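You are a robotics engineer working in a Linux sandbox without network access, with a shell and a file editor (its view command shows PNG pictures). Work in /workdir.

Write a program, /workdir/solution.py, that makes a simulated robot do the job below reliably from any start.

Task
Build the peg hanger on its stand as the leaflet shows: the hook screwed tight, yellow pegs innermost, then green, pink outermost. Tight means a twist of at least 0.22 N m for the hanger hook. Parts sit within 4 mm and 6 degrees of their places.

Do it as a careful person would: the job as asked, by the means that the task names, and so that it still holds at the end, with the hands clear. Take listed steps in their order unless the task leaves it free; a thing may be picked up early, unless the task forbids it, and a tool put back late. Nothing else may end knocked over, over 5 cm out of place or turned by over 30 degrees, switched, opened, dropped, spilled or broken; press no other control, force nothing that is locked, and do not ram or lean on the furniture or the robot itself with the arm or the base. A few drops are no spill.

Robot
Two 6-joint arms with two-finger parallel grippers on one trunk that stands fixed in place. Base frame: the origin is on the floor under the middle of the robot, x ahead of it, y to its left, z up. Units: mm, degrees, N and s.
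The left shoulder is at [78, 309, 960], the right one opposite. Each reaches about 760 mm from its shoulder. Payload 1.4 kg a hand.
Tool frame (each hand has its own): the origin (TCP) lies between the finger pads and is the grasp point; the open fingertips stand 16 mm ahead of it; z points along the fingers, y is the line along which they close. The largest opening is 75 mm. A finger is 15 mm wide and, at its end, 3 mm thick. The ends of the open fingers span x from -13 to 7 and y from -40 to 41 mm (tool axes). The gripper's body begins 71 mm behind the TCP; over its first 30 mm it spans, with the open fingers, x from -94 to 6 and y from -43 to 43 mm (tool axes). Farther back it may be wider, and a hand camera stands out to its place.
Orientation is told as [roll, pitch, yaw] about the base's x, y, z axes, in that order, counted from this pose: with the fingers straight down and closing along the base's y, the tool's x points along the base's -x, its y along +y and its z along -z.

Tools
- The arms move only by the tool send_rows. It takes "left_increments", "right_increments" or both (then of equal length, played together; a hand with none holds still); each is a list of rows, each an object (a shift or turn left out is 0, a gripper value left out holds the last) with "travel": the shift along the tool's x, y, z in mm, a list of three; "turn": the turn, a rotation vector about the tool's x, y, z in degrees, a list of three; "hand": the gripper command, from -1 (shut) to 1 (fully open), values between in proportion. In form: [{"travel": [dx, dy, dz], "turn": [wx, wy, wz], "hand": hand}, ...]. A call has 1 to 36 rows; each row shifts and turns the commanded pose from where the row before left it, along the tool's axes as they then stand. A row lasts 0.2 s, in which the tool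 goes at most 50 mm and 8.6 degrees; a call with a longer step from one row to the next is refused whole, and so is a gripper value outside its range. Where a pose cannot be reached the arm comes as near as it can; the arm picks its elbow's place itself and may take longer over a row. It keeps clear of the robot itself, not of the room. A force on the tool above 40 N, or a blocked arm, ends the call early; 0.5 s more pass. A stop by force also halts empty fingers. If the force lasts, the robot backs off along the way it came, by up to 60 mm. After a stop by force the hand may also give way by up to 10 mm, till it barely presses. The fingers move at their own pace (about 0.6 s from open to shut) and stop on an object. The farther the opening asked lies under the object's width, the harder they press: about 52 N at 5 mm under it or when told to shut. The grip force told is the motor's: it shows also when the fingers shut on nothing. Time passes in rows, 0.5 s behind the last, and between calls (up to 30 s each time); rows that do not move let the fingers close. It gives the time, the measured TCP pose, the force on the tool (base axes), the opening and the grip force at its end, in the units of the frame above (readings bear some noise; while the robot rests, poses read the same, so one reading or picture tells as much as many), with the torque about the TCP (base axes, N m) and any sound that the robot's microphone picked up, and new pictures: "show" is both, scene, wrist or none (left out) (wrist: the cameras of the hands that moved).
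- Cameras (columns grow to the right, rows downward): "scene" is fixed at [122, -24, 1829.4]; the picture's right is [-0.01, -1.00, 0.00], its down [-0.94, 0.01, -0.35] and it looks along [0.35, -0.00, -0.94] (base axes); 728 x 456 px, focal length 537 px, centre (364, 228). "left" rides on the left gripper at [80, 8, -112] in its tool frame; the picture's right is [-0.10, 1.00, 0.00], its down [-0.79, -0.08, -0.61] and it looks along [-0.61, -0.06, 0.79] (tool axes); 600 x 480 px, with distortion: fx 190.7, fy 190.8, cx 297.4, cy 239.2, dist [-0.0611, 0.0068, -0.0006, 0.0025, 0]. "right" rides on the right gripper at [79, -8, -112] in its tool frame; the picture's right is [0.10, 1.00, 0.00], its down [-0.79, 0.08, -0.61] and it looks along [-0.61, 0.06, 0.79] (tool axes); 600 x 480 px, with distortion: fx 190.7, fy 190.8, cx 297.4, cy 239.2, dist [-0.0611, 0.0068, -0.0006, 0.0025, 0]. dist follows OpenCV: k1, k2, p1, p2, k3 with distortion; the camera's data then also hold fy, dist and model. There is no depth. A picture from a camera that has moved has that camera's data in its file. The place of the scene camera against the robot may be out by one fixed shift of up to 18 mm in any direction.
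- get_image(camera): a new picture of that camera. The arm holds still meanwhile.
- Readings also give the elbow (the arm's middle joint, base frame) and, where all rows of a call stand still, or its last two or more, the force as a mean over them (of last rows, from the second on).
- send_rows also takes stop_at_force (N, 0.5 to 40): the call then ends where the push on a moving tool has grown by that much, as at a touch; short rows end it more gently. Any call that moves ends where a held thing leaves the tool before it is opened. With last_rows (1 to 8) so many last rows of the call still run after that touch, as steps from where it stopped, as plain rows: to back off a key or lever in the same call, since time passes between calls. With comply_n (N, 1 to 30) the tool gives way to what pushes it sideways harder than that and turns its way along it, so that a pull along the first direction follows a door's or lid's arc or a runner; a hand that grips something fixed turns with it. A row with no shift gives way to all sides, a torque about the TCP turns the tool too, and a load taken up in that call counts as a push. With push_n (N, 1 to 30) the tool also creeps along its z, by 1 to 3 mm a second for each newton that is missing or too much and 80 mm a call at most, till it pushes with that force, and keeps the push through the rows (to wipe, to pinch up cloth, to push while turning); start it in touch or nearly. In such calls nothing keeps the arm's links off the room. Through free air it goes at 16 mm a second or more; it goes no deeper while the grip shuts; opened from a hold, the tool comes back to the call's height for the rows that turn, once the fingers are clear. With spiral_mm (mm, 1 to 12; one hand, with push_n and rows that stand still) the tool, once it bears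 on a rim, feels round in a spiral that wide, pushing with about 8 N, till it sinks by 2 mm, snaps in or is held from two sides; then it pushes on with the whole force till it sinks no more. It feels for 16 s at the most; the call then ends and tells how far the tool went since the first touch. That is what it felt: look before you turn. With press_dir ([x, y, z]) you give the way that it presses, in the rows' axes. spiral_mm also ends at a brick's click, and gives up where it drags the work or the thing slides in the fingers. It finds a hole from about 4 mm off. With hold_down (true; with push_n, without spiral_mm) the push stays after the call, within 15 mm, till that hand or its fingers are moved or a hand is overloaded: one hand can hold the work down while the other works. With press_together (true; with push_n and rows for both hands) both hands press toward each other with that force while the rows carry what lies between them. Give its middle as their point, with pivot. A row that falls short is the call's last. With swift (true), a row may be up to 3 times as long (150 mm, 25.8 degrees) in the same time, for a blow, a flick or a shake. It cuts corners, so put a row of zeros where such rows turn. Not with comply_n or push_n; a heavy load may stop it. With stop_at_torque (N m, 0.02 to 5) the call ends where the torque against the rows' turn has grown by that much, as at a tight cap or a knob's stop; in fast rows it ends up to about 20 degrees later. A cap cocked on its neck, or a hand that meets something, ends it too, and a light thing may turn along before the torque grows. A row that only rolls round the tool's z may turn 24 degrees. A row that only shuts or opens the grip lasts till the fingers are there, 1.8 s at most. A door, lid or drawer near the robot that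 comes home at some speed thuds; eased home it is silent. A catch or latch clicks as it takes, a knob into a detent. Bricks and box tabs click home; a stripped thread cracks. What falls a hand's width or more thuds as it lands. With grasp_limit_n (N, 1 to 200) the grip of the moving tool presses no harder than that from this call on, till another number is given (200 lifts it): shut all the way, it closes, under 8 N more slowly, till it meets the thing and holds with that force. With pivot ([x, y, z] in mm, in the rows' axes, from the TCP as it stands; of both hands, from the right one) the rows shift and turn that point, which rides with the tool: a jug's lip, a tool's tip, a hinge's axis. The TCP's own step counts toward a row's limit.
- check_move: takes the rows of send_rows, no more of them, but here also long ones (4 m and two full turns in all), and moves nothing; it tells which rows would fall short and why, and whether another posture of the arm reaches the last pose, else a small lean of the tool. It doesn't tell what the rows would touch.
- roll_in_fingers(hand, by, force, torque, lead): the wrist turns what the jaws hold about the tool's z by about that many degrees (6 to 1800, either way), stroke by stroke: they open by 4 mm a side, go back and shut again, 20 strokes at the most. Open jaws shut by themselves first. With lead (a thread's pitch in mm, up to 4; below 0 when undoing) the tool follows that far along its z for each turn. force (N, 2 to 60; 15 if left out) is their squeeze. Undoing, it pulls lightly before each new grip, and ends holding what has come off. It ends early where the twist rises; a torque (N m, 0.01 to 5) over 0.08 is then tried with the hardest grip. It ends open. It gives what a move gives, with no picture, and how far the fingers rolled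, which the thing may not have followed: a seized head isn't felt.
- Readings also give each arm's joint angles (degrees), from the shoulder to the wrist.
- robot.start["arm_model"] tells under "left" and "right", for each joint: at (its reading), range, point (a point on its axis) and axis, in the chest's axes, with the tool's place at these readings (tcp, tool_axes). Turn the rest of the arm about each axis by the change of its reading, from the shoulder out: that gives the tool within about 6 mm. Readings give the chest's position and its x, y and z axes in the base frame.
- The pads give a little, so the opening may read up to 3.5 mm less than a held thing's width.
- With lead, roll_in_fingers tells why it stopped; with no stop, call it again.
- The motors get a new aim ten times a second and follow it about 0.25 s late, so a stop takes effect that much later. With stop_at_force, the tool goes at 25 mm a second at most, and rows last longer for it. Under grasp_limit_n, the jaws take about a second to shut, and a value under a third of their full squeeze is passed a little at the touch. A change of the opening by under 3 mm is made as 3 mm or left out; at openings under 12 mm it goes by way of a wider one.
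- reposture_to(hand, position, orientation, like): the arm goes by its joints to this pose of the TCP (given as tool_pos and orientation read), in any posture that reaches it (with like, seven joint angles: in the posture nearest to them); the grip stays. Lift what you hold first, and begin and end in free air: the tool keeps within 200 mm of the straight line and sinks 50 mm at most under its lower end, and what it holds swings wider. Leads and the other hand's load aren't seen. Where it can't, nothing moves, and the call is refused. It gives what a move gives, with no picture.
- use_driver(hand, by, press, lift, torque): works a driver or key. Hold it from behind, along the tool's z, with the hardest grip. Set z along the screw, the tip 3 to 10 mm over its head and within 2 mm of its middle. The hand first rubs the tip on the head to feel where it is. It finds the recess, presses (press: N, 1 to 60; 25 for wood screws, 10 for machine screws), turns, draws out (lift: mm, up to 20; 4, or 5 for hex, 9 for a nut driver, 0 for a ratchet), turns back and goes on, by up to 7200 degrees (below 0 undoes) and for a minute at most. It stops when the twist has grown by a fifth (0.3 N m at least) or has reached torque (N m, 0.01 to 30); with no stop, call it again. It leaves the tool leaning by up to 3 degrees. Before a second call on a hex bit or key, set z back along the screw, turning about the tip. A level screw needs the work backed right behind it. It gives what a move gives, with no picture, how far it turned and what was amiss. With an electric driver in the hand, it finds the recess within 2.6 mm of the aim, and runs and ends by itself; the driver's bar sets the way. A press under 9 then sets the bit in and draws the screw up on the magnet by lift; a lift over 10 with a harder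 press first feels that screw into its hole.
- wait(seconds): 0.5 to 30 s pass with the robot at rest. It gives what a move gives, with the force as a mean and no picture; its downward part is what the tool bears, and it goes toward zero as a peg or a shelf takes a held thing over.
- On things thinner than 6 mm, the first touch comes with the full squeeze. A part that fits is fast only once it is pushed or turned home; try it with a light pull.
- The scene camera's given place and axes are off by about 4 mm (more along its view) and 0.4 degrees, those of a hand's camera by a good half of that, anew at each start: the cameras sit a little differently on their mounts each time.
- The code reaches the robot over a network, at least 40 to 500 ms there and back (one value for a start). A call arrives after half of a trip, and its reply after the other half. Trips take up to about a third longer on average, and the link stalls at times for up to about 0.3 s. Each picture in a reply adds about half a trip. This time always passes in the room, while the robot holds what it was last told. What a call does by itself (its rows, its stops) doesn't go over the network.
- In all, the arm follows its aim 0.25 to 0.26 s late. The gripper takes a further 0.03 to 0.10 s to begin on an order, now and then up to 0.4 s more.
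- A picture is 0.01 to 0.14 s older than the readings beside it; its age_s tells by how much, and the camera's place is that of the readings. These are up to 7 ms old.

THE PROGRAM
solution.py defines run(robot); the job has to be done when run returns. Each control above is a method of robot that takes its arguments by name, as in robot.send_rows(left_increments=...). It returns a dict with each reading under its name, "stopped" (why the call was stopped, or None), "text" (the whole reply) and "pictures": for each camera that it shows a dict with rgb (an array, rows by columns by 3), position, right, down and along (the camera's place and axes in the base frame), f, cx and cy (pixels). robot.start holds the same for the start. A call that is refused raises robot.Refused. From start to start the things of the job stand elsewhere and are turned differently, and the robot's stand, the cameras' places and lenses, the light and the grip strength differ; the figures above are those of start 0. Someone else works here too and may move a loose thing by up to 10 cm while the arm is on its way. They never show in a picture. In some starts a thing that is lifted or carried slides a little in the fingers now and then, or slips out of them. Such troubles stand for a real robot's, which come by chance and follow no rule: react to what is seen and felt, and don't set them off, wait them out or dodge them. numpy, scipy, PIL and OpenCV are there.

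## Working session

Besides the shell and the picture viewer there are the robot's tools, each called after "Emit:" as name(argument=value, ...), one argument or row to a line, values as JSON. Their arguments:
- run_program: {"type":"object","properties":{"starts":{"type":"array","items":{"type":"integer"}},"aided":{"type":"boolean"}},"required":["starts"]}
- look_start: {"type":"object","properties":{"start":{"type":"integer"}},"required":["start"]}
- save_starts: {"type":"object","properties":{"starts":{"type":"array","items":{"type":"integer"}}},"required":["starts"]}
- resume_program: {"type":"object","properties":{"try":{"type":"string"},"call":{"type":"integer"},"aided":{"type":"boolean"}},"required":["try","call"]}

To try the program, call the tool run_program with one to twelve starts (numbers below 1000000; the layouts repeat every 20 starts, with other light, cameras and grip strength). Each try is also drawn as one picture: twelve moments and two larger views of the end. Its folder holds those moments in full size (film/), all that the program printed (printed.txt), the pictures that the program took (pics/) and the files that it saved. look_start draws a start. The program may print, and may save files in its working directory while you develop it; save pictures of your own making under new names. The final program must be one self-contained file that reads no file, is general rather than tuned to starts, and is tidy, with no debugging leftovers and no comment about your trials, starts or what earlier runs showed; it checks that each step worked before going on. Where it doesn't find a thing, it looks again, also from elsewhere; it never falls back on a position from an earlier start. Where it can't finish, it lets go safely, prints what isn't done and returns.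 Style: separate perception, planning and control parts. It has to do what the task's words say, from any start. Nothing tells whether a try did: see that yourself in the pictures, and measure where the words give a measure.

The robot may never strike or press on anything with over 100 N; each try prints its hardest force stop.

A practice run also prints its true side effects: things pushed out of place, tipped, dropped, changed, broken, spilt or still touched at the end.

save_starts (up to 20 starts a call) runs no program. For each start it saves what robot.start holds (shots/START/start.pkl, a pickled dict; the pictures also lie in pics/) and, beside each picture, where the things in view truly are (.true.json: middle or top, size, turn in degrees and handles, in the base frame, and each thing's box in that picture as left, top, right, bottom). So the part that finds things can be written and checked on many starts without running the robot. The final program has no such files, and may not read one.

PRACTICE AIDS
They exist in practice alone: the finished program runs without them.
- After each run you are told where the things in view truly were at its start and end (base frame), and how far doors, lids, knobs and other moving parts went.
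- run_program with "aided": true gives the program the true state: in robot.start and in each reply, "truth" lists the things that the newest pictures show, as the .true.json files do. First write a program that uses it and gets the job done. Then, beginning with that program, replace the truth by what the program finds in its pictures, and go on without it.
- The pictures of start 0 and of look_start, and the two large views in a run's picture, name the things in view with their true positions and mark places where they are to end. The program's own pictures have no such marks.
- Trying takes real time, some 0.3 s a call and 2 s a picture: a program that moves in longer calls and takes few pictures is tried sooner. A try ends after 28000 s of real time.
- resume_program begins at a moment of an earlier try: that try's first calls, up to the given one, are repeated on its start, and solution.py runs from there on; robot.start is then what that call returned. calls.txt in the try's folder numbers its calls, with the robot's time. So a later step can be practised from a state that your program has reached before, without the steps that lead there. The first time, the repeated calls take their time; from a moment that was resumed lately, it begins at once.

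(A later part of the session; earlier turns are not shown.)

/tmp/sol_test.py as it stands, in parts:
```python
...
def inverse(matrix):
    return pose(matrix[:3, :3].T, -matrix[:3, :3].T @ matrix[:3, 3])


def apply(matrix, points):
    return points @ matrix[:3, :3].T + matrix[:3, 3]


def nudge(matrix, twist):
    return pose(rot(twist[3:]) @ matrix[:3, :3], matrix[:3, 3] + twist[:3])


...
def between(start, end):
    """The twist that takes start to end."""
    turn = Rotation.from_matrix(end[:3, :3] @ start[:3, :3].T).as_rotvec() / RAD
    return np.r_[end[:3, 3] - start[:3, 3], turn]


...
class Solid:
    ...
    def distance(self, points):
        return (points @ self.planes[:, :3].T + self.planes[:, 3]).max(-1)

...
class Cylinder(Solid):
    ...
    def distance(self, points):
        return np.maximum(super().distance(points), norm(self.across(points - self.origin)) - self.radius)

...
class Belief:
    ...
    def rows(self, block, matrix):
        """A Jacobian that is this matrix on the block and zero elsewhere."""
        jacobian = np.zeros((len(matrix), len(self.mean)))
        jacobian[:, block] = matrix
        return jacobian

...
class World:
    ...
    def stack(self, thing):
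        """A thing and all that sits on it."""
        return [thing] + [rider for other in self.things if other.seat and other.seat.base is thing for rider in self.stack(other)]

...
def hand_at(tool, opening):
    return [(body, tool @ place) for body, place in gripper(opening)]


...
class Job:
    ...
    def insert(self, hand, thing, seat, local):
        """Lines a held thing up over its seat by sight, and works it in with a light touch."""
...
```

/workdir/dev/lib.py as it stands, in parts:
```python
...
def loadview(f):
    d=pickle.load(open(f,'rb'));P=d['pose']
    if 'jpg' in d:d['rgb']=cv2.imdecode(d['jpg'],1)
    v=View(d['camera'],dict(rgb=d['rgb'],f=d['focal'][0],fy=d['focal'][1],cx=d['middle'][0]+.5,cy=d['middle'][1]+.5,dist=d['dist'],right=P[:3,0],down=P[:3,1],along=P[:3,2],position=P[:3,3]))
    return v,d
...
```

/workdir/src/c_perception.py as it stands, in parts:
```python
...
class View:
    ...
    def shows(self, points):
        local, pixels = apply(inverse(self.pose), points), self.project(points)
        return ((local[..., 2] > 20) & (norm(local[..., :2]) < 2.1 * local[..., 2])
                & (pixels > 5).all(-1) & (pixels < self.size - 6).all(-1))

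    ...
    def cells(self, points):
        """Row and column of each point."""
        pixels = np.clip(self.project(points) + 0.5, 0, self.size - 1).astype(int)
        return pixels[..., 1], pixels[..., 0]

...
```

```bash
cd /workdir; for s in 115 117 118 119 120 121 122 123 124 125 126 127; do echo "== $s"; grep -E "SETBACK|FIND|FOUND|JUDGE.*False|Traceback|thud|blocked" runs/033_start$s/log.txt | cut -c1-230 | awk '!s[substr($0,index($0," "))]++' | head -14; done
```

```text
== 115
== 117
== 118
[463] SETBACK the blue arm has moved
[471] FOUND blue arm [471.96 -61.6  862.97] [0.02 0.   1.  ] -135.51 seat
[471] SETBACK the blue arm is not where it was
[508] SETBACK the blue arm is no longer in its place
[508] FIND ['blue arm']
[518] FOUND blue arm [393.24 -14.2  757.61] [ 0.   -0.92  0.38] 139.48 
[564] SETBACK no way to bring the blue arm to its place
[593] FOUND blue arm [398.4   -7.4  753.08] [ 0.02  0.91 -0.41] 140.52 
[647] FOUND blue arm [392.91 -14.86 757.76] [ 0.01 -0.9   0.43] 139.86 
[804] FOUND blue arm [393.13 -15.5  757.91] [ 0.01 -0.91  0.42] 139.83 
[859] FOUND blue arm [393.33 -15.33 758.9 ] [ 0.   -0.85  0.53] 139.52 
[914] FOUND blue arm [393.4  -15.48 757.58] [ 0.01 -0.92  0.4 ] 139.98 
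[969] FOUND blue arm [393.41 -15.48 758.99] [ 0.   -0.85  0.53] 139.60 
[1181] FOUND blue arm [393.41 -15.7  757.95] [ 0.01 -0.9   0.43] 139.93 
== 119
[1886] SETBACK stopped in row 17 (left hand): the held thing left the tool; the commanded pose is now the measured one
[1892] FIND ['pink peg']
[1907] FOUND pink peg [ 458.42 -276.35  843.31] [ 0.   -0.01  1.  ] -0.03 seat
== 120
[485] SETBACK the white hook has moved
== 121
[2193] SETBACK the pink peg is not in the fingers as it should be
[2237] FIND ['pink peg']
[2243] FOUND pink peg [ 361.8  -447.19  751.77] [ 0.02 -1.    0.09] 55.48 
== 122
[347] FOUND blue arm [451.25 -97.8  752.55] [ 0.41 -0.91  0.08] 163.18 
[347] SETBACK the blue arm is not where it was
[438] FIND ['blue arm']
[448] FOUND blue arm [360.44  42.52 759.11] [ 0.01 -0.13  0.99] 107.80 
[461] SETBACK the blue arm has moved
[487] FOUND blue arm [360.26  43.55 760.68] [-0.13  0.05  0.99] 104.72 
[518] FOUND blue arm [360.17  43.54 761.18] [-0.13  0.05  0.99] 104.62 
[531] FOUND blue arm [352.4   15.85 750.48] [0.31 0.95 0.09] -69.05 
[551] FOUND blue arm [442.   -78.83 759.37] [-0.14  0.    0.99] -15.93 
[551] FOUND blue arm [362.07  47.27 758.46] [-0.11 -0.    0.99] 105.67 
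[573] FOUND yellow peg [ 509.92 -368.11  843.28] [-0.02  0.    1.  ] 44.17 seat
[573] FOUND pink peg [ 509.82 -322.38  843.26] [0.05 0.01 1.  ] 45.40 seat
[573] FOUND blue arm [360.9   44.14 760.55] [-0.12  0.    0.99] 105.00 
[573] FOUND yellow peg [ 460.47 -229.93  843.62] [-0.01 -0.01  1.  ] -1.98 seat
== 123
== 124
== 125
== 126
== 127
[2433] TEXT left ['stops so far: 1', 'stopped in row 34 (left hand): the arm was blocked; the commanded pose is now the measured one'] [-0.1, -0.5, -0.4] [0.0, 0.01, 0.0] [425.2, -291.5, 912.9] [ 447.91 -271.04  854.52]
[2449] TEXT left ['stops so far: 2', 'stopped in row 17 (left hand): the arm was blocked; the commanded pose is now the measured one'] [-1.1, 0.6, -0.7] [-0.01, 0.01, 0.04] [425.8, -289.7, 987.3] [ 448.76 -271.73  877.52]
```

View /workdir/runs/033_start118/film.png

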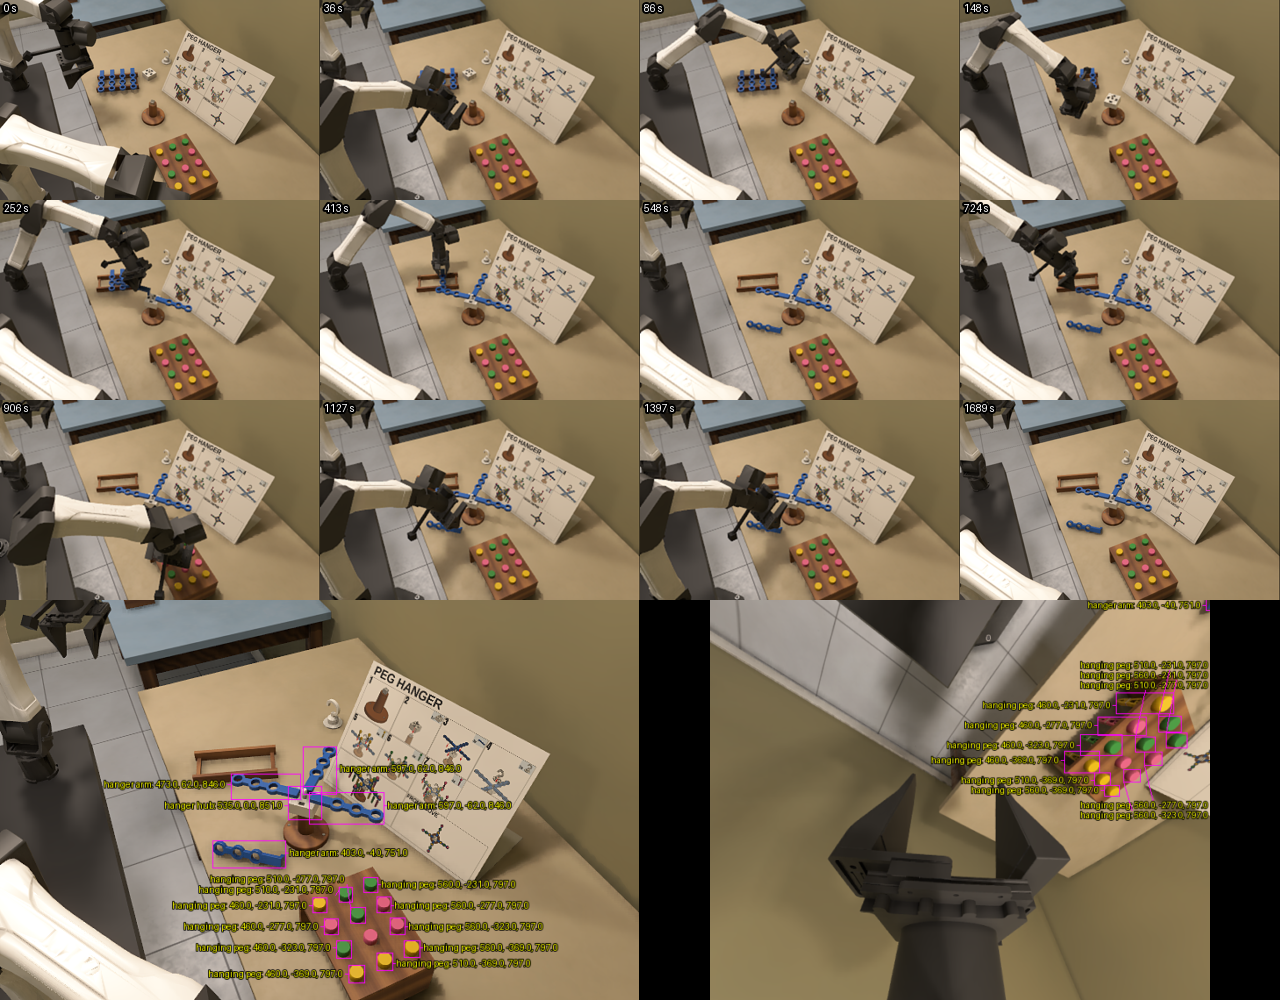

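View /workdir/runs/033_start122/film.png

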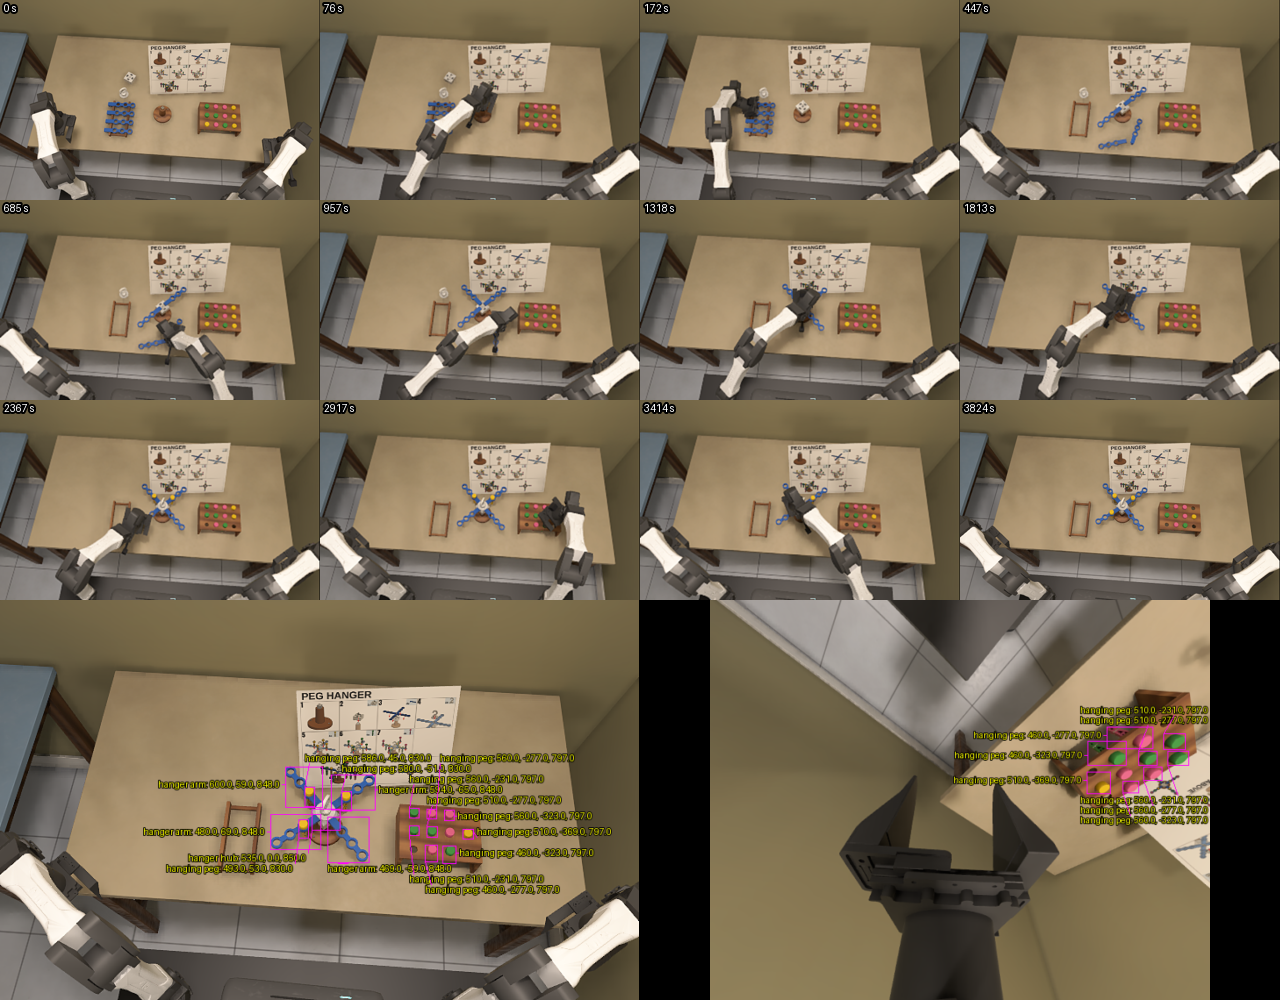

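```bash
cd /workdir && awk '/d0[0-9]*_put_the_arms_into_the_hub_4/{p=1} p{print} /no longer in its place/{exit}' runs/033_start118/log.txt | grep -v "^\[[0-9]*\]   miss" | cut -c1-220 | tail -90
```

```text
[278] DUMP d0115_put_the_arms_into_the_hub_4 call 115 real 279 cpu 26
[278] PLAN blue arm left -5.09 29.80 [439.09 270.88 776.48] [360.    40.   759.77] False [ 0.    0.04 -1.  ]
   see #47 | arm 0.92/1.0/304 1.5 X3 | arm 0.79/0.8/274 0.3 X0
[286] pick [ -0.5   -2.27 -39.3   -0.34  -0.49  -0.08] [-0.11 -0.    0.01 -0.03 -0.02 -0.02]
   see #48 | arm 0.87/1.0/382 0.4 X2 | arm 0.90/0.8/322 0.4 X1
[290] pick [ 0.29  0.74 -6.83 -0.28 -0.11 -0.34] [-0.21  0.    0.01 -0.07 -0.03 -0.03]
   see #49 | arm 0.85/1.0/388 0.3 X3 | arm 0.90/0.8/339 0.3 X1
[294] pick [-0.85  0.17  0.01 -0.23 -0.28 -0.27] [-0.27  0.02  0.   -0.12 -0.05 -0.06]
[296] shut 28.90 29.80
   see #50 | arm 0.87/0.9/366 0.5 X0
[299] grip [-0.08 -0.18  0.02 -0.27  0.48  0.64]
   see #51 | stand 0.88/0.7/195 1.3 X4 | arm 0.86/0.9/378 0.0 X1
   see #52 | stand 0.89/0.7/175 1.4 X2 | arm 0.88/1.0/337 2.3 X3 | arm 0.89/0.5/261 0.7 X13
[322] PLACED blue arm [ 0.56 -2.36  1.71  0.15  1.89  0.07]
[322] DUMP d0132_put_the_arms_into_the_hub_5 call 132 real 307 cpu 29
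[322] PLAN blue arm right -1.36 19.70 [360.56  37.64 761.49] [597.4   62.5  861.51] True [ 0.45  0.44 -0.77]
   see #53 | stand 0.86/0.8/198 3.5 X2 | arm 0.76/1.0/154 2.0 X3 | arm 0.97/0.4/91 2.1 X3
[343] pick [ -0.38  14.5  -36.2    0.56  -1.25   0.47] [ 0.07  0.35  0.02  0.11 -0.83 -0.  ]
   see #54 | stand 0.83/0.7/219 1.6 X2 | arm 0.76/1.0/162 0.5 X1 | arm 0.74/0.3/125 1.3 X2
[347] pick [-1.43 -0.97 -6.38 -0.08 -0.41  0.34] [-0.14  0.34 -0.05  0.13 -1.08 -0.02]
   see #55 | stand 0.76/0.7/228 1.4 X3 | arm 0.72/1.0/161 0.6 X2 | arm 0.91/0.3/126 1.3 X2
[350] pick [-0.47 -0.56  0.24 -0.11 -0.18  0.22] [-0.31  0.35 -0.04  0.14 -1.24 -0.03]
[353] shut 19.10 19.70
   see #56 | stand 0.87/0.8/197 0.6 X2 | arm 0.71/0.6/121 0.8 X0
[356] grip [ 0.1   0.24 -0.05 -0.04 -0.03 -0.15]
   see #57 | stand 0.64/0.2/72 2.7 X27 | hub 0.82/0.8/183 3.9 X11 | arm 0.74/0.9/414 3.3 X10 | arm 0.81/0.9/392 1.2 X3 | arm 0.70/0.7/117 0.8 X1
   see #58 | stand 0.64/0.3/80 1.7 X25 | hub 0.78/0.7/179 1.8 X2 | arm 0.73/0.9/428 1.2 X2 | arm 0.78/0.9/390 0.9 X1 | arm 0.70/0.6/112 0.5 X0
[367] hover [ 1.38 -0.05 29.23] [-0.14 -0.01  0.1 ]
   see #59 | stand 0.68/0.3/111 1.0 X1 | hub 0.69/0.8/187 0.6 X2 | arm 0.75/0.9/407 1.6 X2 | arm 0.72/0.9/387 1.1 X5 | arm 0.66/0.6/98 0.7 X1
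[371] sink 0 [ 0.14  0.53 12.22] [-0.2   0.63  0.19] [ 0.21 -0.42 -0.05 -0.09 -0.13 -0.3 ]
   see #60 | stand 0.78/0.4/137 0.8 X4 | hub 0.68/0.7/182 0.3 X1 | arm 0.74/0.9/403 1.0 X3 | arm 0.70/0.9/386 0.6 X3 | arm 0.67/0.5/69 0.2 X1
[375] sink 0 [0.28 0.42 1.16] [ 0.42 -0.53  0.05] [ 0.5  -0.65 -0.68 -0.38  0.15 -0.5 ]
   see #61 | stand 0.71/0.3/92 1.3 X1 | hub 0.69/0.7/150 0.6 X0 | arm 0.78/0.9/121 4.3 X4 | arm 0.75/0.9/371 1.8 X6 | arm 0.78/0.9/350 1.2 X3
[382] PLACED blue arm [ 0.1   0.31 -0.58 -0.99  1.15  0.11]
[382] JUDGE blue arm [-0.26 -0.03  1.57] 1.33 True
[382] DUMP d0156_put_the_arms_into_the_hub_6 call 156 real 347 cpu 34
[382] PLAN blue arm left -4.56 29.80 [486.08 254.94 776.35] [400.     0.   759.77] False [ 0.1  -0.1  -0.99]
   see #62 | arm 0.93/1.0/335 0.4 X1
[400] pick [  1.1    0.74 -37.18  -0.12  -0.29  -0.27] [-0.01 -0.   -0.   -0.01  0.01 -0.  ]
   see #63 | arm 0.87/1.0/396 0.6 X2
[405] pick [ 2.16  0.15 -3.8  -0.21 -0.61 -0.26] [-0.   -0.02 -0.   -0.03  0.01 -0.01]
   see #64 | arm 0.86/1.0/418 0.5 X2
[411] pick [-0.56 -0.56 -0.63 -0.22 -0.34 -0.3 ] [ 0.03 -0.03 -0.   -0.05  0.03 -0.02]
[413] shut 28.90 29.80
   see #65 | arm 0.91/0.9/375 0.6 X0
[416] grip [-0.58 -0.14  0.8  -0.41  0.45  0.61]
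   see #66 | stand 0.88/0.6/121 0.7 X2 | arm 0.93/0.9/373 0.1 X0
   see #67 | stand 0.90/0.5/103 0.8 X0 | arm 0.83/1.0/333 1.3 X1 | arm 0.85/0.7/329 1.0 X15
[439] PLACED blue arm [-0.68 -0.83  1.94 -0.57  1.46  0.11]
[439] DUMP d0176_put_the_arms_into_the_hub_7 call 176 real 379 cpu 37
[439] PLAN blue arm right -1.24 19.70 [399.32  -0.83 761.71] [472.22 -61.04 863.33] True [ 0.3   0.28 -0.91]
   see #68 | stand 0.89/0.7/140 1.9 X2 | arm 0.76/0.9/352 1.2 X2 | arm 0.91/0.6/201 1.1 X4
[459] pick [  6.87 -11.08 -41.26  -0.2    0.04  -0.16] [-0.22 -0.33 -0.46  0.01 -0.28 -0.14]
   see #69 | stand 0.80/0.7/136 2.6 X3 | arm 0.21/0.9/323 8.6 X225254 | arm 0.75/0.4/209 2.0 X8
[463] pick [ 1.12 -0.05 -3.85 -0.09 -0.39 -0.25] [-0.3  -0.63 -0.34 -0.04 -0.22 -0.17]
[463] SETBACK the blue arm has moved
[463] DUMP d0183_put_the_arms_into_the_hub_8 call 183 real 392 cpu 40
[469] PLAN blue arm right -1.54 19.70 [399.11  -1.38 761.25] [471.95 -61.57 863.46] True [ 0.3   0.28 -0.91]
   see #70 | stand 0.89/0.7/141 1.0 X1 | arm 0.21/1.0/305 33.7 X160771 | arm 0.96/0.6/156 1.6 X5 | arm 1.00/0.2/33 0.8 X1
[471] JUDGE blue arm [-0.11 -0.07 -0.99] 0.63 True
[471] FOUND blue arm [471.96 -61.6  862.97] [0.02 0.   1.  ] -135.51 seat
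[471] SETBACK the blue arm is not where it was
[471] DUMP d0187_check_the_arms_1 call 187 real 396 cpu 40
   see #71 | stand 0.92/0.7/103 1.1 X3 | hub 0.70/0.5/50 0.1 X1 | arm 0.84/0.9/212 1.6 X2 | arm 0.75/0.6/60 0.9 X1 | arm 0.01/0.9/239 0.6 X6 | arm 0.76/0.6/79 1.0 X2
   see #72 | stand 0.91/0.7/101 1.5 X2 | hub 0.71/0.5/50 1.5 X6 | arm 0.64/0.9/112 2.3 X3 | arm 0.69/0.8/77 1.3 X2 | arm 0.02/0.9/247 3.5 X8 | arm 0.70/0.9/183 1.7 X4
   see #73 | stand 0.93/0.7/103 1.3 X2 | hub 0.62/0.6/53 0.5 X2 | arm 0.91/0.9/252 2.5 X6 | arm 0.81/0.6/76 1.0 X1 | arm 0.06/0.9/206 0.9 X1 | arm 0.80/0.7/67 0.8 X1
   see #74 | stand 0.92/0.7/104 1.7 X1 | hub 0.80/0.5/49 0.7 X1 | arm 0.90/0.9/255 1.0 X6 | arm 0.84/0.9/190 1.7 X2 | arm 0.06/0.8/101 0.9 X4 | arm 0.75/0.8/81 1.3 X3
[508] INSPECT white hub [True, True, True, True]
[508] INSPECT blue arm [True, True, True, True]
[508] JUDGE blue arm [-0.61  0.08  1.27] 2.21 True
[508] INSPECT blue arm [True, True, True, True]
[508] JUDGE blue arm [0.19 0.33 0.87] 1.47 True
[508] INSPECT blue arm [False, False, False, False]
   see arm 0.08/0.8/99 2.3 X11
[508] SETBACK the blue arm is no longer in its place
```

```bash
cd /workdir && grep -E "DUMP|PLAN|SETBACK|JUDGE|PLACED" runs/033_start122/log.txt | cut -c1-200 | head -90
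```

```text
[0] DUMP d0000_find_the_parts_1 call 0 real 1 cpu 1
[0] JUDGE yellow peg [0.12 0.25 0.  ] 0.45 True
[0] JUDGE green peg [ 0.04  0.16 -0.  ] 0.25 True
[0] JUDGE pink peg [0.3  0.13 0.02] 0.17 True
[0] JUDGE yellow peg [ 0.   -0.06  0.01] 0.29 True
[0] JUDGE yellow peg [0.08 0.1  0.  ] 0.07 True
[0] JUDGE pink peg [ 0.06 -0.02  0.01] 0.13 True
[0] JUDGE green peg [ 0.03  0.28 -0.  ] 0.32 True
[0] JUDGE green peg [-0.1  -0.19  0.  ] 0.21 True
[0] JUDGE yellow peg [ 0.    0.11 -0.01] 0.08 True
[0] JUDGE pink peg [-0.32  0.16 -0.03] 0.38 True
[0] JUDGE pink peg [-0.05 -0.01 -0.01] 0.03 True
[0] JUDGE green peg [-0.17  0.01 -0.01] 0.40 True
[38] JUDGE pink peg [ 0.25 -0.22  0.11] 0.64 True
[38] JUDGE yellow peg [-0.03 -0.03  0.08] 0.56 True
[38] JUDGE pink peg [0.61 0.39 0.06] 2.03 True
[38] JUDGE green peg [-0.12 -0.22 -0.08] 0.63 True
[38] JUDGE green peg [ 0.04 -0.23 -0.09] 0.74 True
[38] JUDGE yellow peg [-0.06  0.31 -0.26] 0.48 True
[38] JUDGE pink peg [-0.32  0.06 -0.2 ] 0.84 True
[55] JUDGE green peg [-0.18 -0.75  0.32] 1.12 True
[55] JUDGE yellow peg [-0.02 -0.12 -0.02] 0.58 True
[55] JUDGE pink peg [-0.05  0.06 -0.17] 0.78 True
[55] JUDGE green peg [-0.25  0.03 -0.08] 0.32 True
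[70] JUDGE yellow peg [ 0.19 -0.31 -0.01] 1.25 True
[80] DUMP d0023_put_the_hub_on_the_stand_1 call 23 real 87 cpu 18
[80] PLAN white hub left -5.75 9.40 [740.7  203.07 739.12] [533.78   0.   825.38] True [ 0.55 -0.58 -0.59]
[159] PLACED white hub [ 3.23 -1.33  0.22 -0.66  0.02  0.31]
[159] JUDGE white hub [ 0.9  -0.81  0.18] 0.63 True
[159] DUMP d0054_put_the_arms_into_the_hub_1 call 54 real 162 cpu 21
[159] PLAN blue arm left -2.80 29.80 [515.68 225.54 776.35] [597.77 -63.81 863.19] True [ 0.48 -0.52 -0.71]
[213] PLACED blue arm [ 3.62 -1.9  -9.24  4.43  4.9   0.9 ]
[213] JUDGE blue arm [ 0.46 -0.15  1.5 ] 2.10 True
[213] DUMP d0075_put_the_arms_into_the_hub_2 call 75 real 222 cpu 25
[213] PLAN blue arm left -2.46 29.80 [564.58 226.32 776.25] [477.43  59.23 868.87] True [ 0.12 -0.34 -0.93]
[273] PLACED blue arm [-4.86  3.46 -7.57 -3.86 -5.6   0.66]
[273] JUDGE blue arm [-0.14  1.33  2.49] 1.52 True
[273] DUMP d0098_put_the_arms_into_the_hub_3 call 98 real 271 cpu 29
[273] PLAN blue arm left -5.11 29.80 [464.7  226.19 776.65] [440.   -80.   759.77] False [ 0.36 -0.1  -0.93]
[323] PLACED blue arm [ 1.27 -0.14  0.81  0.22  0.44 -0.14]
[323] DUMP d0115_put_the_arms_into_the_hub_4 call 115 real 305 cpu 33
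[323] PLAN blue arm right -1.38 19.70 [441.27 -80.14 760.58] [597.67  62.14 862.18] True [ 0.46  0.45 -0.77]
[347] SETBACK the blue arm is not where it was
[347] DUMP d0120_put_the_arms_into_the_hub_5 call 120 real 319 cpu 37
[354] PLAN blue arm left -5.11 29.80 [415.05 226.08 776.94] [360.    40.   759.77] False [-0.01  0.04 -1.  ]
[411] PLACED blue arm [ 0.04  2.13  1.4  -0.09 -0.5   0.05]
[411] DUMP d0140_put_the_arms_into_the_hub_6 call 140 real 352 cpu 40
[411] PLAN blue arm right -1.38 19.70 [360.04  42.13 761.17] [597.36  62.21 862.13] True [ 0.46  0.45 -0.77]
[431] SETBACK the blue arm is not where it was
[431] DUMP d0144_put_the_arms_into_the_hub_7 call 144 real 366 cpu 44
[448] PLAN blue arm right -2.05 19.70 [360.44  42.52 759.11] [597.45  62.66 862.03] True [ 0.46  0.45 -0.77]
[461] SETBACK the blue arm has moved
[461] DUMP d0152_put_the_arms_into_the_hub_8 call 152 real 381 cpu 48
[466] PLAN blue arm right -1.68 19.70 [359.55  46.24 761.32] [597.4   62.75 862.03] True [ 0.46  0.45 -0.77]
[470] SETBACK the blue arm is not where it was
[470] DUMP d0156_put_the_arms_into_the_hub_9 call 156 real 389 cpu 51
[487] PLAN blue arm right -1.96 19.70 [360.26  43.55 760.68] [597.38  62.75 862.03] True [ 0.41  0.4  -0.82]
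[500] SETBACK the blue arm is not where it was
[500] DUMP d0164_put_the_arms_into_the_hub_10 call 164 real 410 cpu 57
[518] PLAN blue arm right -2.04 19.70 [360.17  43.54 761.18] [597.39  62.83 862.04] True [ 0.55  0.54 -0.64]
[531] SETBACK the blue arm is not where it was
[531] DUMP d0172_put_the_arms_into_the_hub_11 call 172 real 430 cpu 63
[573] JUDGE yellow peg [-1.06 -0.65 -0.11] 1.95 True
[573] JUDGE pink peg [ 0.04 -0.33  0.07] 0.14 True
[573] JUDGE yellow peg [0.3  0.   0.15] 0.42 True
[573] JUDGE yellow peg [-0.08 -0.18  0.01] 0.72 True
[573] JUDGE pink peg [0.39 0.66 0.  ] 2.82 True
[573] JUDGE green peg [ 0.11  0.12 -0.1 ] 0.78 True
[596] JUDGE green peg [-0.02  0.43 -0.26] 0.30 True
[612] JUDGE green peg [-1.75 -1.27  0.24] 2.96 True
[612] JUDGE green peg [ 0.36  0.09 -0.05] 0.70 True
[612] JUDGE pink peg [ 0.04  0.02 -0.22] 0.86 True
[612] JUDGE pink peg [ 0.16  0.11 -0.16] 0.71 True
[612] SETBACK no way to bring the blue arm to its place
[612] DUMP d0187_put_the_arms_into_the_hub_12 call 187 real 505 cpu 95
[612] PLAN blue arm right -2.28 19.70 [360.25  42.86 762.04] [598.07  62.56 862.  ] True [ 0.45  0.45 -0.77]
[631] SETBACK the blue arm is not where it was
[631] DUMP d0191_put_the_arms_into_the_hub_13 call 191 real 516 cpu 98
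[648] PLAN blue arm right -2.22 19.70 [440.78 -79.16 759.39] [598.08  62.55 862.  ] True [ 0.45  0.45 -0.77]
[666] SETBACK the blue arm has moved
[666] DUMP d0201_put_the_arms_into_the_hub_14 call 201 real 536 cpu 102
[672] PLAN blue arm right -2.20 19.70 [440.1  -79.37 761.37] [598.06  62.52 862.  ] True [ 0.45  0.45 -0.77]
[727] PLACED blue arm [ 0.52  0.55 -1.27 -0.32  2.55  0.21]
[727] JUDGE blue arm [-0.25  0.24  1.36] 2.27 True
[727] DUMP d0225_put_the_arms_into_the_hub_15 call 225 real 584 cpu 107
[755] JUDGE yellow peg [-0.56 -0.25  0.03] 2.48 True
[755] JUDGE pink peg [ 0.09 -0.56 -0.  ] 0.64 True
[755] JUDGE yellow peg [0.1  0.03 0.05] 0.44 True
[755] JUDGE pink peg [ 0.09  0.36 -0.09] 0.19 True
[755] JUDGE green peg [-0.36  0.19 -0.08] 1.04 True
```

```bash
cd /workdir && cat dev/vw.py; python3 dev/vw.py 2 1.6 100,60,500,400 runs/033_start118 67 68 69 70; grep -n -B3 -A12 "d0115_put" runs/033_start122/log.txt | cut -c1-220; sed -n '/0176/,/0183/p' runs/033_start118/calls.txt | cut -c1-200 | head; sed -n 176,186p runs/033_start118/calls.txt | cut -c1-200
```

```text
"""usage: vw.py cols scale crop dir n n n...  (n: overlay, nr: raw), crop in 1x upright pixels"""
import sys;sys.path.insert(0,'/workdir/dev')
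from lib import *
cols,sc=int(sys.argv[1]),float(sys.argv[2]);c=[int(x) for x in sys.argv[3].split(',')];ims=[];D=sys.argv[4]
for n in sys.argv[5:]:
    if '.' in n:im=cv2.imread(f'{D}/{n}')[...,::-1];im=cv2.resize(im,None,fx=sc,fy=sc,interpolation=cv2.INTER_CUBIC)
    else:
        v,d=loadview(f"{D}/v{int(n.rstrip('r')):03d}.pkl");im=cv2.resize(d['rgb'],None,fx=sc,fy=sc,interpolation=cv2.INTER_CUBIC)
        for i,(name,col,M,h,u) in enumerate(d['things']):
            if u and n[-1]!='r':
                for p in v.project(apply(M,Matcher(v,PARTS[name],col,screens_of(d,i)).features(M).points)):cv2.circle(im,tuple(np.round(((p+.5)*sc-.5)*16).astype(int)),10,(255,0,0),-1,cv2.LINE_AA,4)
        if v.camera!='scene':im=im[::-1,::-1]
    im=np.ascontiguousarray(im[int(c[1]*sc):int(c[3]*sc),int(c[0]*sc):int(c[2]*sc)]);cv2.putText(im,n,(3,14),0,.5,(255,0,0),1);ims.append(im)
tile(ims,cols,'/workdir/v/a.png')
187-   see #46 | stand 0.90/0.6/113 1.4 X1 | arm 0.84/0.8/188 0.9 X1
188-   see #47 | stand 0.92/0.6/104 0.8 X1 | arm 0.80/1.0/208 0.9 X0 | hub 0.77/0.3/35 1.2 X3
189-[323] PLACED blue arm [ 1.27 -0.14  0.81  0.22  0.44 -0.14]
190:[323] DUMP d0115_put_the_arms_into_the_hub_4 call 115 real 305 cpu 33
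191-[323] PLAN blue arm right -1.38 19.70 [441.27 -80.14 760.58] [597.67  62.14 862.18] True [ 0.46  0.45 -0.77]
192-[337]   miss left [-0.57 -0.11 -0.18 -0.02  0.14  0.  ] [ 0. -0.  0.] [-55.   5.  95.  80.  90.   0.]
193-[347]   miss right [-0.55  0.4   0.    0.15 -0.1   0.21] [-0.   -0.02  0.22] [ 42.17  27.9  114.19  18.95 115.14  54.35]
194-   see #48 | stand 0.89/0.5/76 1.1 X1 | arm 0.34/1.0/157 0.3 X0 | hub - | arm - | arm -
195-[347] FOUND blue arm [451.25 -97.8  752.55] [ 0.41 -0.91  0.08] 163.18 
196-[347] SETBACK the blue arm is not where it was
197-[347] DUMP d0120_put_the_arms_into_the_hub_5 call 120 real 319 cpu 37
198-[354] PLAN blue arm left -5.11 29.80 [415.05 226.08 776.94] [360.    40.   759.77] False [-0.01  0.04 -1.  ]
199-[363]   miss right [-0.18  0.53 -0.15  0.08  0.06 -0.  ] [0.14 0.05 0.57] [-55.   5.  95.  80.  90.   0.]
200-[369]   miss left [-1.2  -0.36 -1.2   0.1   0.24 -0.12] [0.59 0.14 0.23] [ -3.56  27.07 111.79  39.32  80.49  89.28]
201-   see #49 | arm 0.90/1.0/304 1.3 X3 | hook 0.87/1.0/220 0.5 X0
202-[369] pick [ -2.09  -4.44 -40.73   0.01   0.24  -0.21] [-0.04 -0.07  0.   -0.05 -0.02 -0.04]
176 438.8 s get_image
177 447.7 s send_rows
178 449.5 s send_rows
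179 457.7 s send_rows
180 458.9 s send_rows
181 459.0 s get_image
182 463.4 s send_rows
183 463.5 s get_image
184 465.9 s send_rows
185 468.7 s send_rows
186 471.2 s send_rows
```

View /workdir/v/a.png

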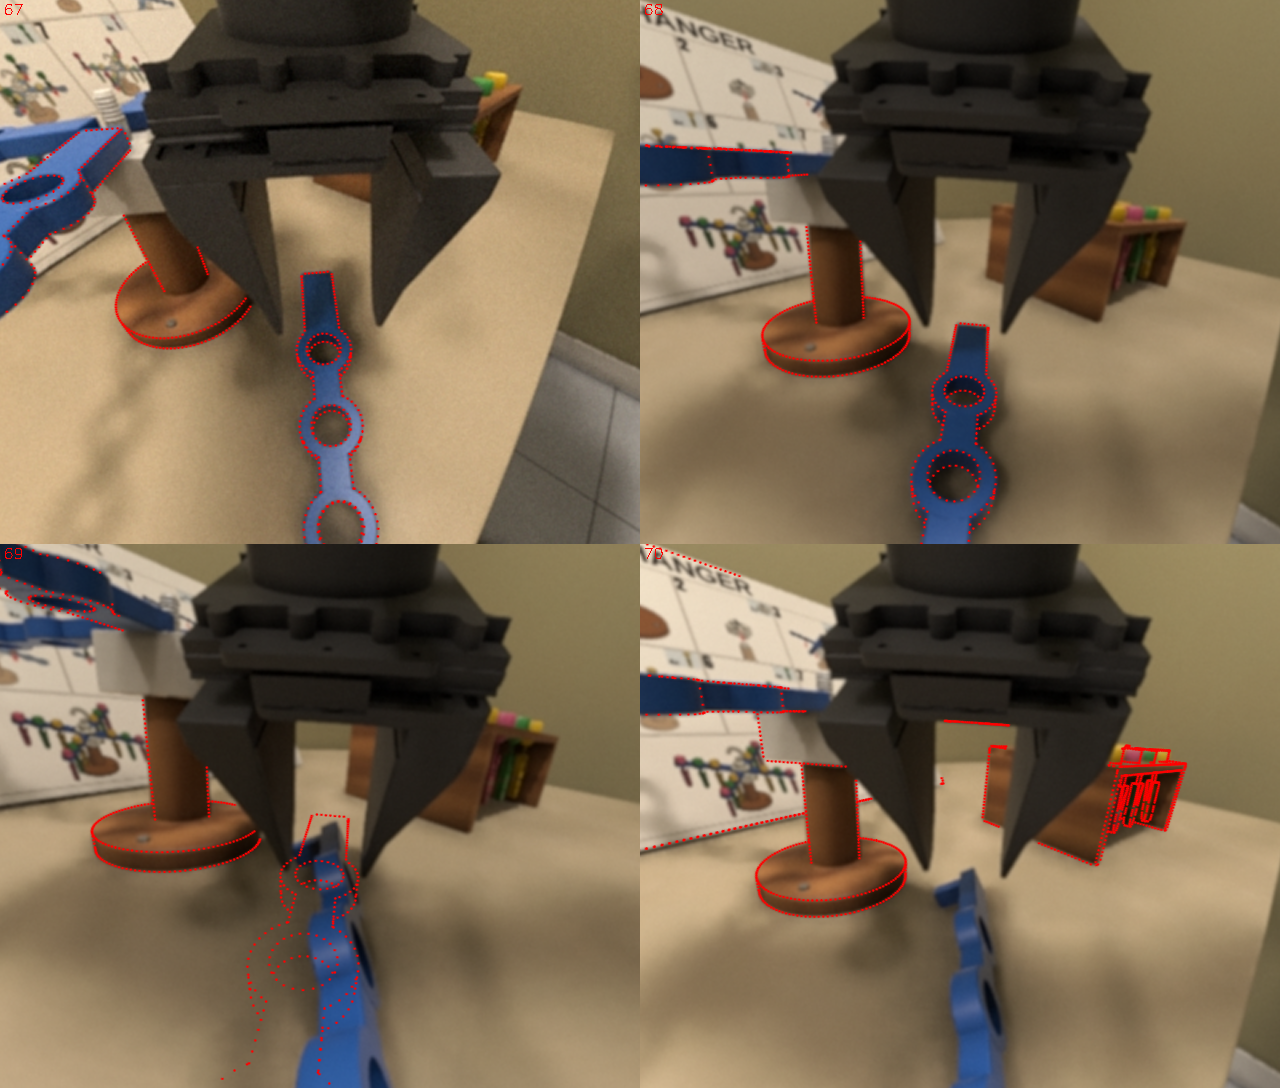

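```bash
cd /workdir && grep -A12 "d0176_put" runs/033_start118/log.txt | cut -c1-220; grep -h "pick \[" runs/033_start*/log.txt runs/032_start*/log.txt | python3 -c "
import sys,re,numpy as np
r=[np.array(re.findall(r'-?\d+\.?\d*',l.split('pick')[1]),float) for l in sys.stdin]
print(len(r))"; python3 dev/vw.py 2 1.6 100,100,500,440 runs/033_start122 47 48 48r 56
```

```text
[439] DUMP d0176_put_the_arms_into_the_hub_7 call 176 real 379 cpu 37
[439] PLAN blue arm right -1.24 19.70 [399.32  -0.83 761.71] [472.22 -61.04 863.33] True [ 0.3   0.28 -0.91]
[450]   miss left [-0.54  1.43 -1.42  0.05 -0.28 -0.2 ] [0.07 0.44 0.6 ] [-55.   5.  95.  80.  90.   0.]
[459]   miss right [-1.01 -1.74 -2.19 -0.26  0.26  0.02] [-0.01  0.07  0.33] [ 46.62  48.39  75.81  53.81 122.96  88.3 ]
   see #68 | stand 0.89/0.7/140 1.9 X2 | arm 0.76/0.9/352 1.2 X2 | arm 0.91/0.6/201 1.1 X4
[459] pick [  6.87 -11.08 -41.26  -0.2    0.04  -0.16] [-0.22 -0.33 -0.46  0.01 -0.28 -0.14]
[463]   miss right [-0.09  1.36  1.04  0.   -0.36 -0.14] [-0.38 -0.61 -0.57] [ 45.31  51.22  79.07  46.87 123.18  86.96]
   see #69 | stand 0.80/0.7/136 2.6 X3 | arm 0.21/0.9/323 8.6 X225254 | arm 0.75/0.4/209 2.0 X8
[463] pick [ 1.12 -0.05 -3.85 -0.09 -0.39 -0.25] [-0.3  -0.63 -0.34 -0.04 -0.22 -0.17]
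[463] SETBACK the blue arm has moved
[463] DUMP d0183_put_the_arms_into_the_hub_8 call 183 real 392 cpu 40
[469] PLAN blue arm right -1.54 19.70 [399.11  -1.38 761.25] [471.95 -61.57 863.46] True [ 0.3   0.28 -0.91]
[471]   miss right [ 0.37  0.38  0.53  0.02 -0.05 -0.1 ] [-0.4  -0.18 -0.23] [ 46.65  48.21  76.35  53.53 123.2   88.61]
1563
```

View /workdir/v/a.png

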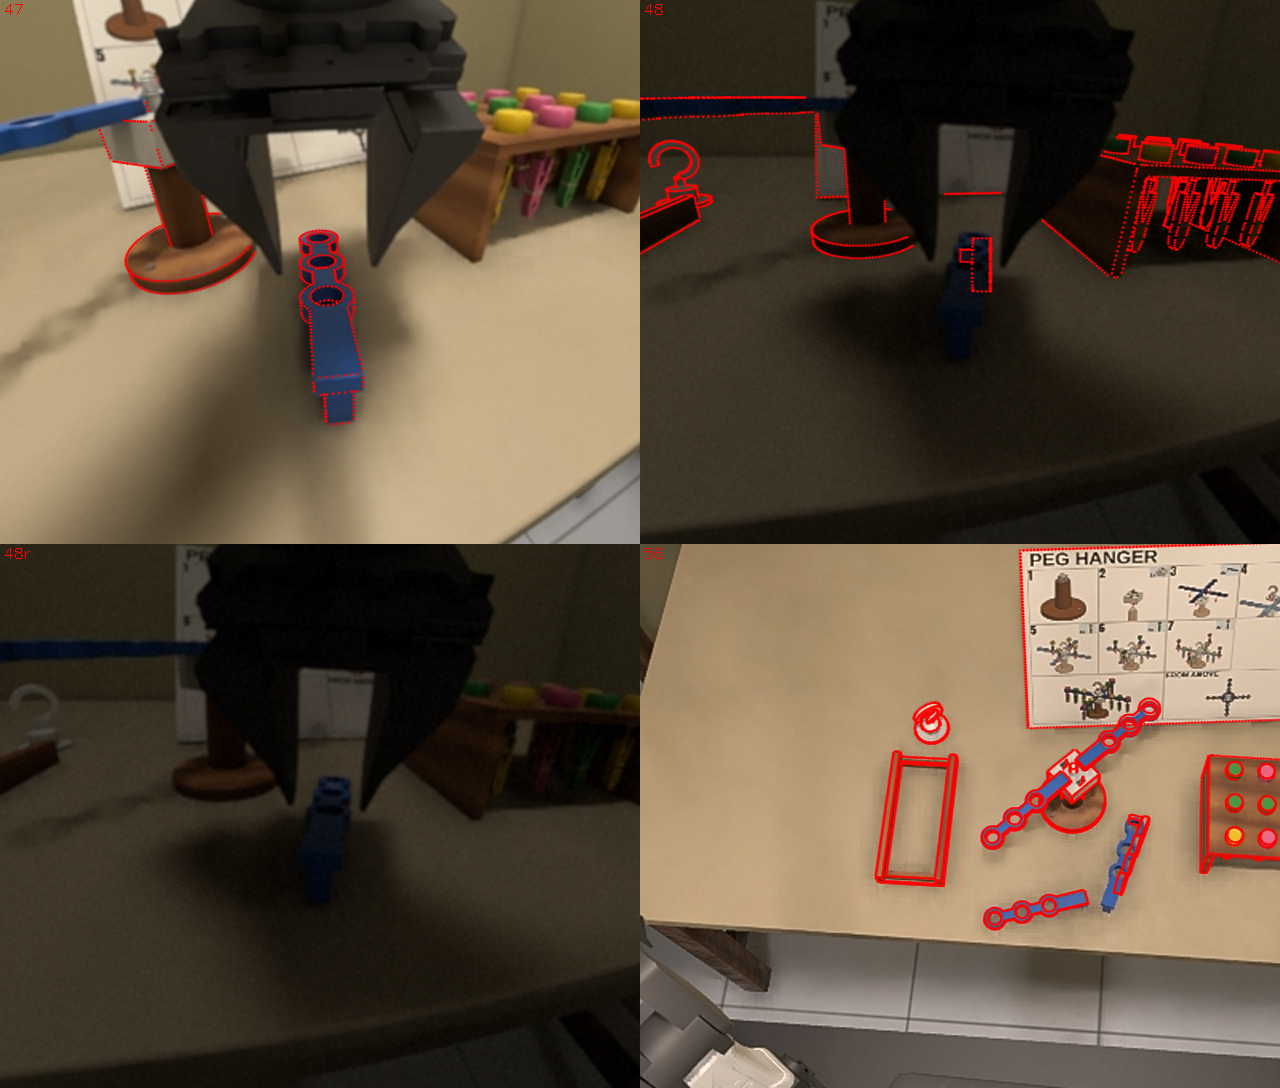

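```bash
cd /workdir && cat > dev/n4.py <<'E'
import sys,glob;sys.path.insert(0,'/workdir/dev')
from lib import *
seen=set();rows=[]
for D in sorted(glob.glob('/workdir/runs/0[23][0-9]_start*'))[::-1]:
    k=D.split('start')[1]
    if k in seen or D<'/workdir/runs/026' or not glob.glob(D+'/d0000_find*'):continue
    seen.add(k)
    for n in (2,3,6):
        v,d=loadview(f'{D}/v{n:03d}.pkl');im=d['rgb'].astype(np.float32)
        grid=np.stack(np.meshgrid(*np.linspace(*TABLE_AREA,70).T,[TABLE]),-1).reshape(-1,3);g=grid[v.shows(grid)]
        c=im[v.cells(g)];hp=(im-cv2.GaussianBlur(im,(0,0),1.5))[v.cells(g)]
        rows.append((np.median(c[:,1]),k,v.camera,np.median(c,0),1.48*np.median(np.abs(hp)),(im.max(2)>253).mean()))
rows.sort(key=lambda r:r[0])
for r in rows[:14]+rows[-8:]:print(r[1:])
print(len(rows),np.percentile([r[0] for r in rows],[5,25,50,75,95]),np.percentile([r[4] for r in rows],[5,25,50,75,95,100]))
E
python3 dev/n4.py
cat > dev/n5.py <<'E'
import sys;sys.path.insert(0,'/workdir/dev')
from lib import *
D='/workdir/runs/033_start118'
(v0,d0),(v1,d1)=loadview(D+'/v068.pkl'),loadview(D+'/v069.pkl')
arm=[t[2] for t in d0['things'] if t[0]=='arm' and t[2][2,3]<800][0]
a,b=d0['tools']['right'][0],d1['tools']['right'][0];op=d1['tools']['right'][1];print(op,d0['tools']['right'][1])
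for s in np.linspace(0,1.1,12):
    T=nudge(a,s*between(a,b));L=inverse(arm)@T
    print(round(s,2),L[:3,3],L[:3,2],[round(body.distance(apply(inverse(p),apply(arm,ARM.body.cloud))).min(),1) for body,p in hand_at(T,op)])
E
python3 dev/n5.py
```

```text
('122', 'right', array([58., 50., 37.], dtype=float32), np.float32(1.7433857), np.float64(0.0))
('55', 'left', array([118., 108.,  82.], dtype=float32), np.float32(2.2972622), np.float64(0.0))
('127', 'right', array([137., 117.,  87.], dtype=float32), np.float32(1.3428986), np.float64(0.0))
('106', 'scene', array([136., 117.,  92.], dtype=float32), np.float32(1.8078263), np.float64(0.0))
('73', 'scene', array([138., 118.,  91.], dtype=float32), np.float32(1.6731638), np.float64(0.0))
('50', 'right', array([136., 120.,  94.], dtype=float32), np.float32(3.0565028), np.float64(0.0))
('120', 'scene', array([140. , 120.5,  89. ], dtype=float32), np.float32(2.7163408), np.float64(0.0))
('121', 'scene', array([134., 123., 100.], dtype=float32), np.float32(2.040612), np.float64(0.0))
('87', 'left', array([149., 123.,  90.], dtype=float32), np.float32(3.1158624), np.float64(0.0))
('126', 'right', array([148., 125.,  94.], dtype=float32), np.float32(1.7907592), np.float64(0.0))
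('126', 'scene', array([142., 126.,  97.], dtype=float32), np.float32(1.1194059), np.float64(9.037015615962984e-06))
('50', 'right', array([142., 126.,  97.], dtype=float32), np.float32(3.156077), np.float64(0.0))
('109', 'scene', array([142., 127., 103.], dtype=float32), np.float32(1.3056282), np.float64(0.0))
('73', 'right', array([146., 127.,  98.], dtype=float32), np.float32(2.4006414), np.float64(0.0))
('81', 'right', array([206., 184., 141.], dtype=float32), np.float32(2.359021), np.float64(0.024666666666666667))
('80', 'left', array([215., 188., 147.], dtype=float32), np.float32(1.7010877), np.float64(0.01595486111111111))
('80', 'right', array([206., 189., 151.], dtype=float32), np.float32(3.382641), np.float64(0.0125625))
('77', 'left', array([216., 190., 148.], dtype=float32), np.float32(1.5692481), np.float64(0.02296875))
('57', 'left', array([209., 193., 153.], dtype=float32), np.float32(2.8873506), np.float64(0.009944444444444445))
('77', 'right', array([226., 194., 147.], dtype=float32), np.float32(2.6198096), np.float64(0.06617013888888888))
('108', 'left', array([234., 203., 160.], dtype=float32), np.float32(2.4871345), np.float64(0.15494791666666666))
('94', 'right', array([254., 249., 193.], dtype=float32), np.float32(2.056149), np.float64(0.3161423611111111))
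222 [126.05 140.   150.5  164.   180.  ] [1.16 1.66 2.08 2.68 3.24 3.68]
33.1 33.1
0.0 [-31.8   -2.08  42.28] [-0.42 -0.   -0.91] [np.float64(19.0), np.float64(19.1), np.float64(75.0), np.float64(99.5)]
0.1 [-32.51  -1.76  38.42] [-0.42 -0.   -0.91] [np.float64(16.1), np.float64(16.2), np.float64(72.2), np.float64(95.7)]
0.2 [-33.21  -1.44  34.56] [-0.42 -0.   -0.91] [np.float64(13.1), np.float64(13.2), np.float64(69.4), np.float64(91.9)]
0.3 [-33.92  -1.13  30.69] [-0.42 -0.   -0.91] [np.float64(10.3), np.float64(10.3), np.float64(66.6), np.float64(88.2)]
0.4 [-34.63  -0.81  26.83] [-0.42 -0.   -0.91] [np.float64(7.4), np.float64(7.5), np.float64(63.5), np.float64(84.4)]
0.5 [-35.33  -0.49  22.97] [-0.42 -0.   -0.91] [np.float64(6.2), np.float64(7.2), np.float64(60.6), np.float64(80.7)]
0.6 [-36.04  -0.17  19.11] [-0.42 -0.   -0.91] [np.float64(6.5), np.float64(6.8), np.float64(57.7), np.float64(76.9)]
0.7 [-36.75   0.15  15.24] [-0.42  0.   -0.91] [np.float64(6.8), np.float64(6.5), np.float64(54.7), np.float64(73.2)]
0.8 [-37.45   0.47  11.38] [-0.42  0.   -0.91] [np.float64(5.9), np.float64(5.7), np.float64(52.0), np.float64(69.4)]
0.9 [-38.16   0.79   7.52] [-0.42  0.   -0.91] [np.float64(6.2), np.float64(4.8), np.float64(49.2), np.float64(65.6)]
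1.0 [-38.87   1.11   3.66] [-0.42  0.   -0.91] [np.float64(5.9), np.float64(4.2), np.float64(46.1), np.float64(61.9)]
1.1 [-39.57   1.43  -0.21] [-0.42  0.   -0.91] [np.float64(5.3), np.float64(3.9), np.float64(43.3), np.float64(58.1)]
```

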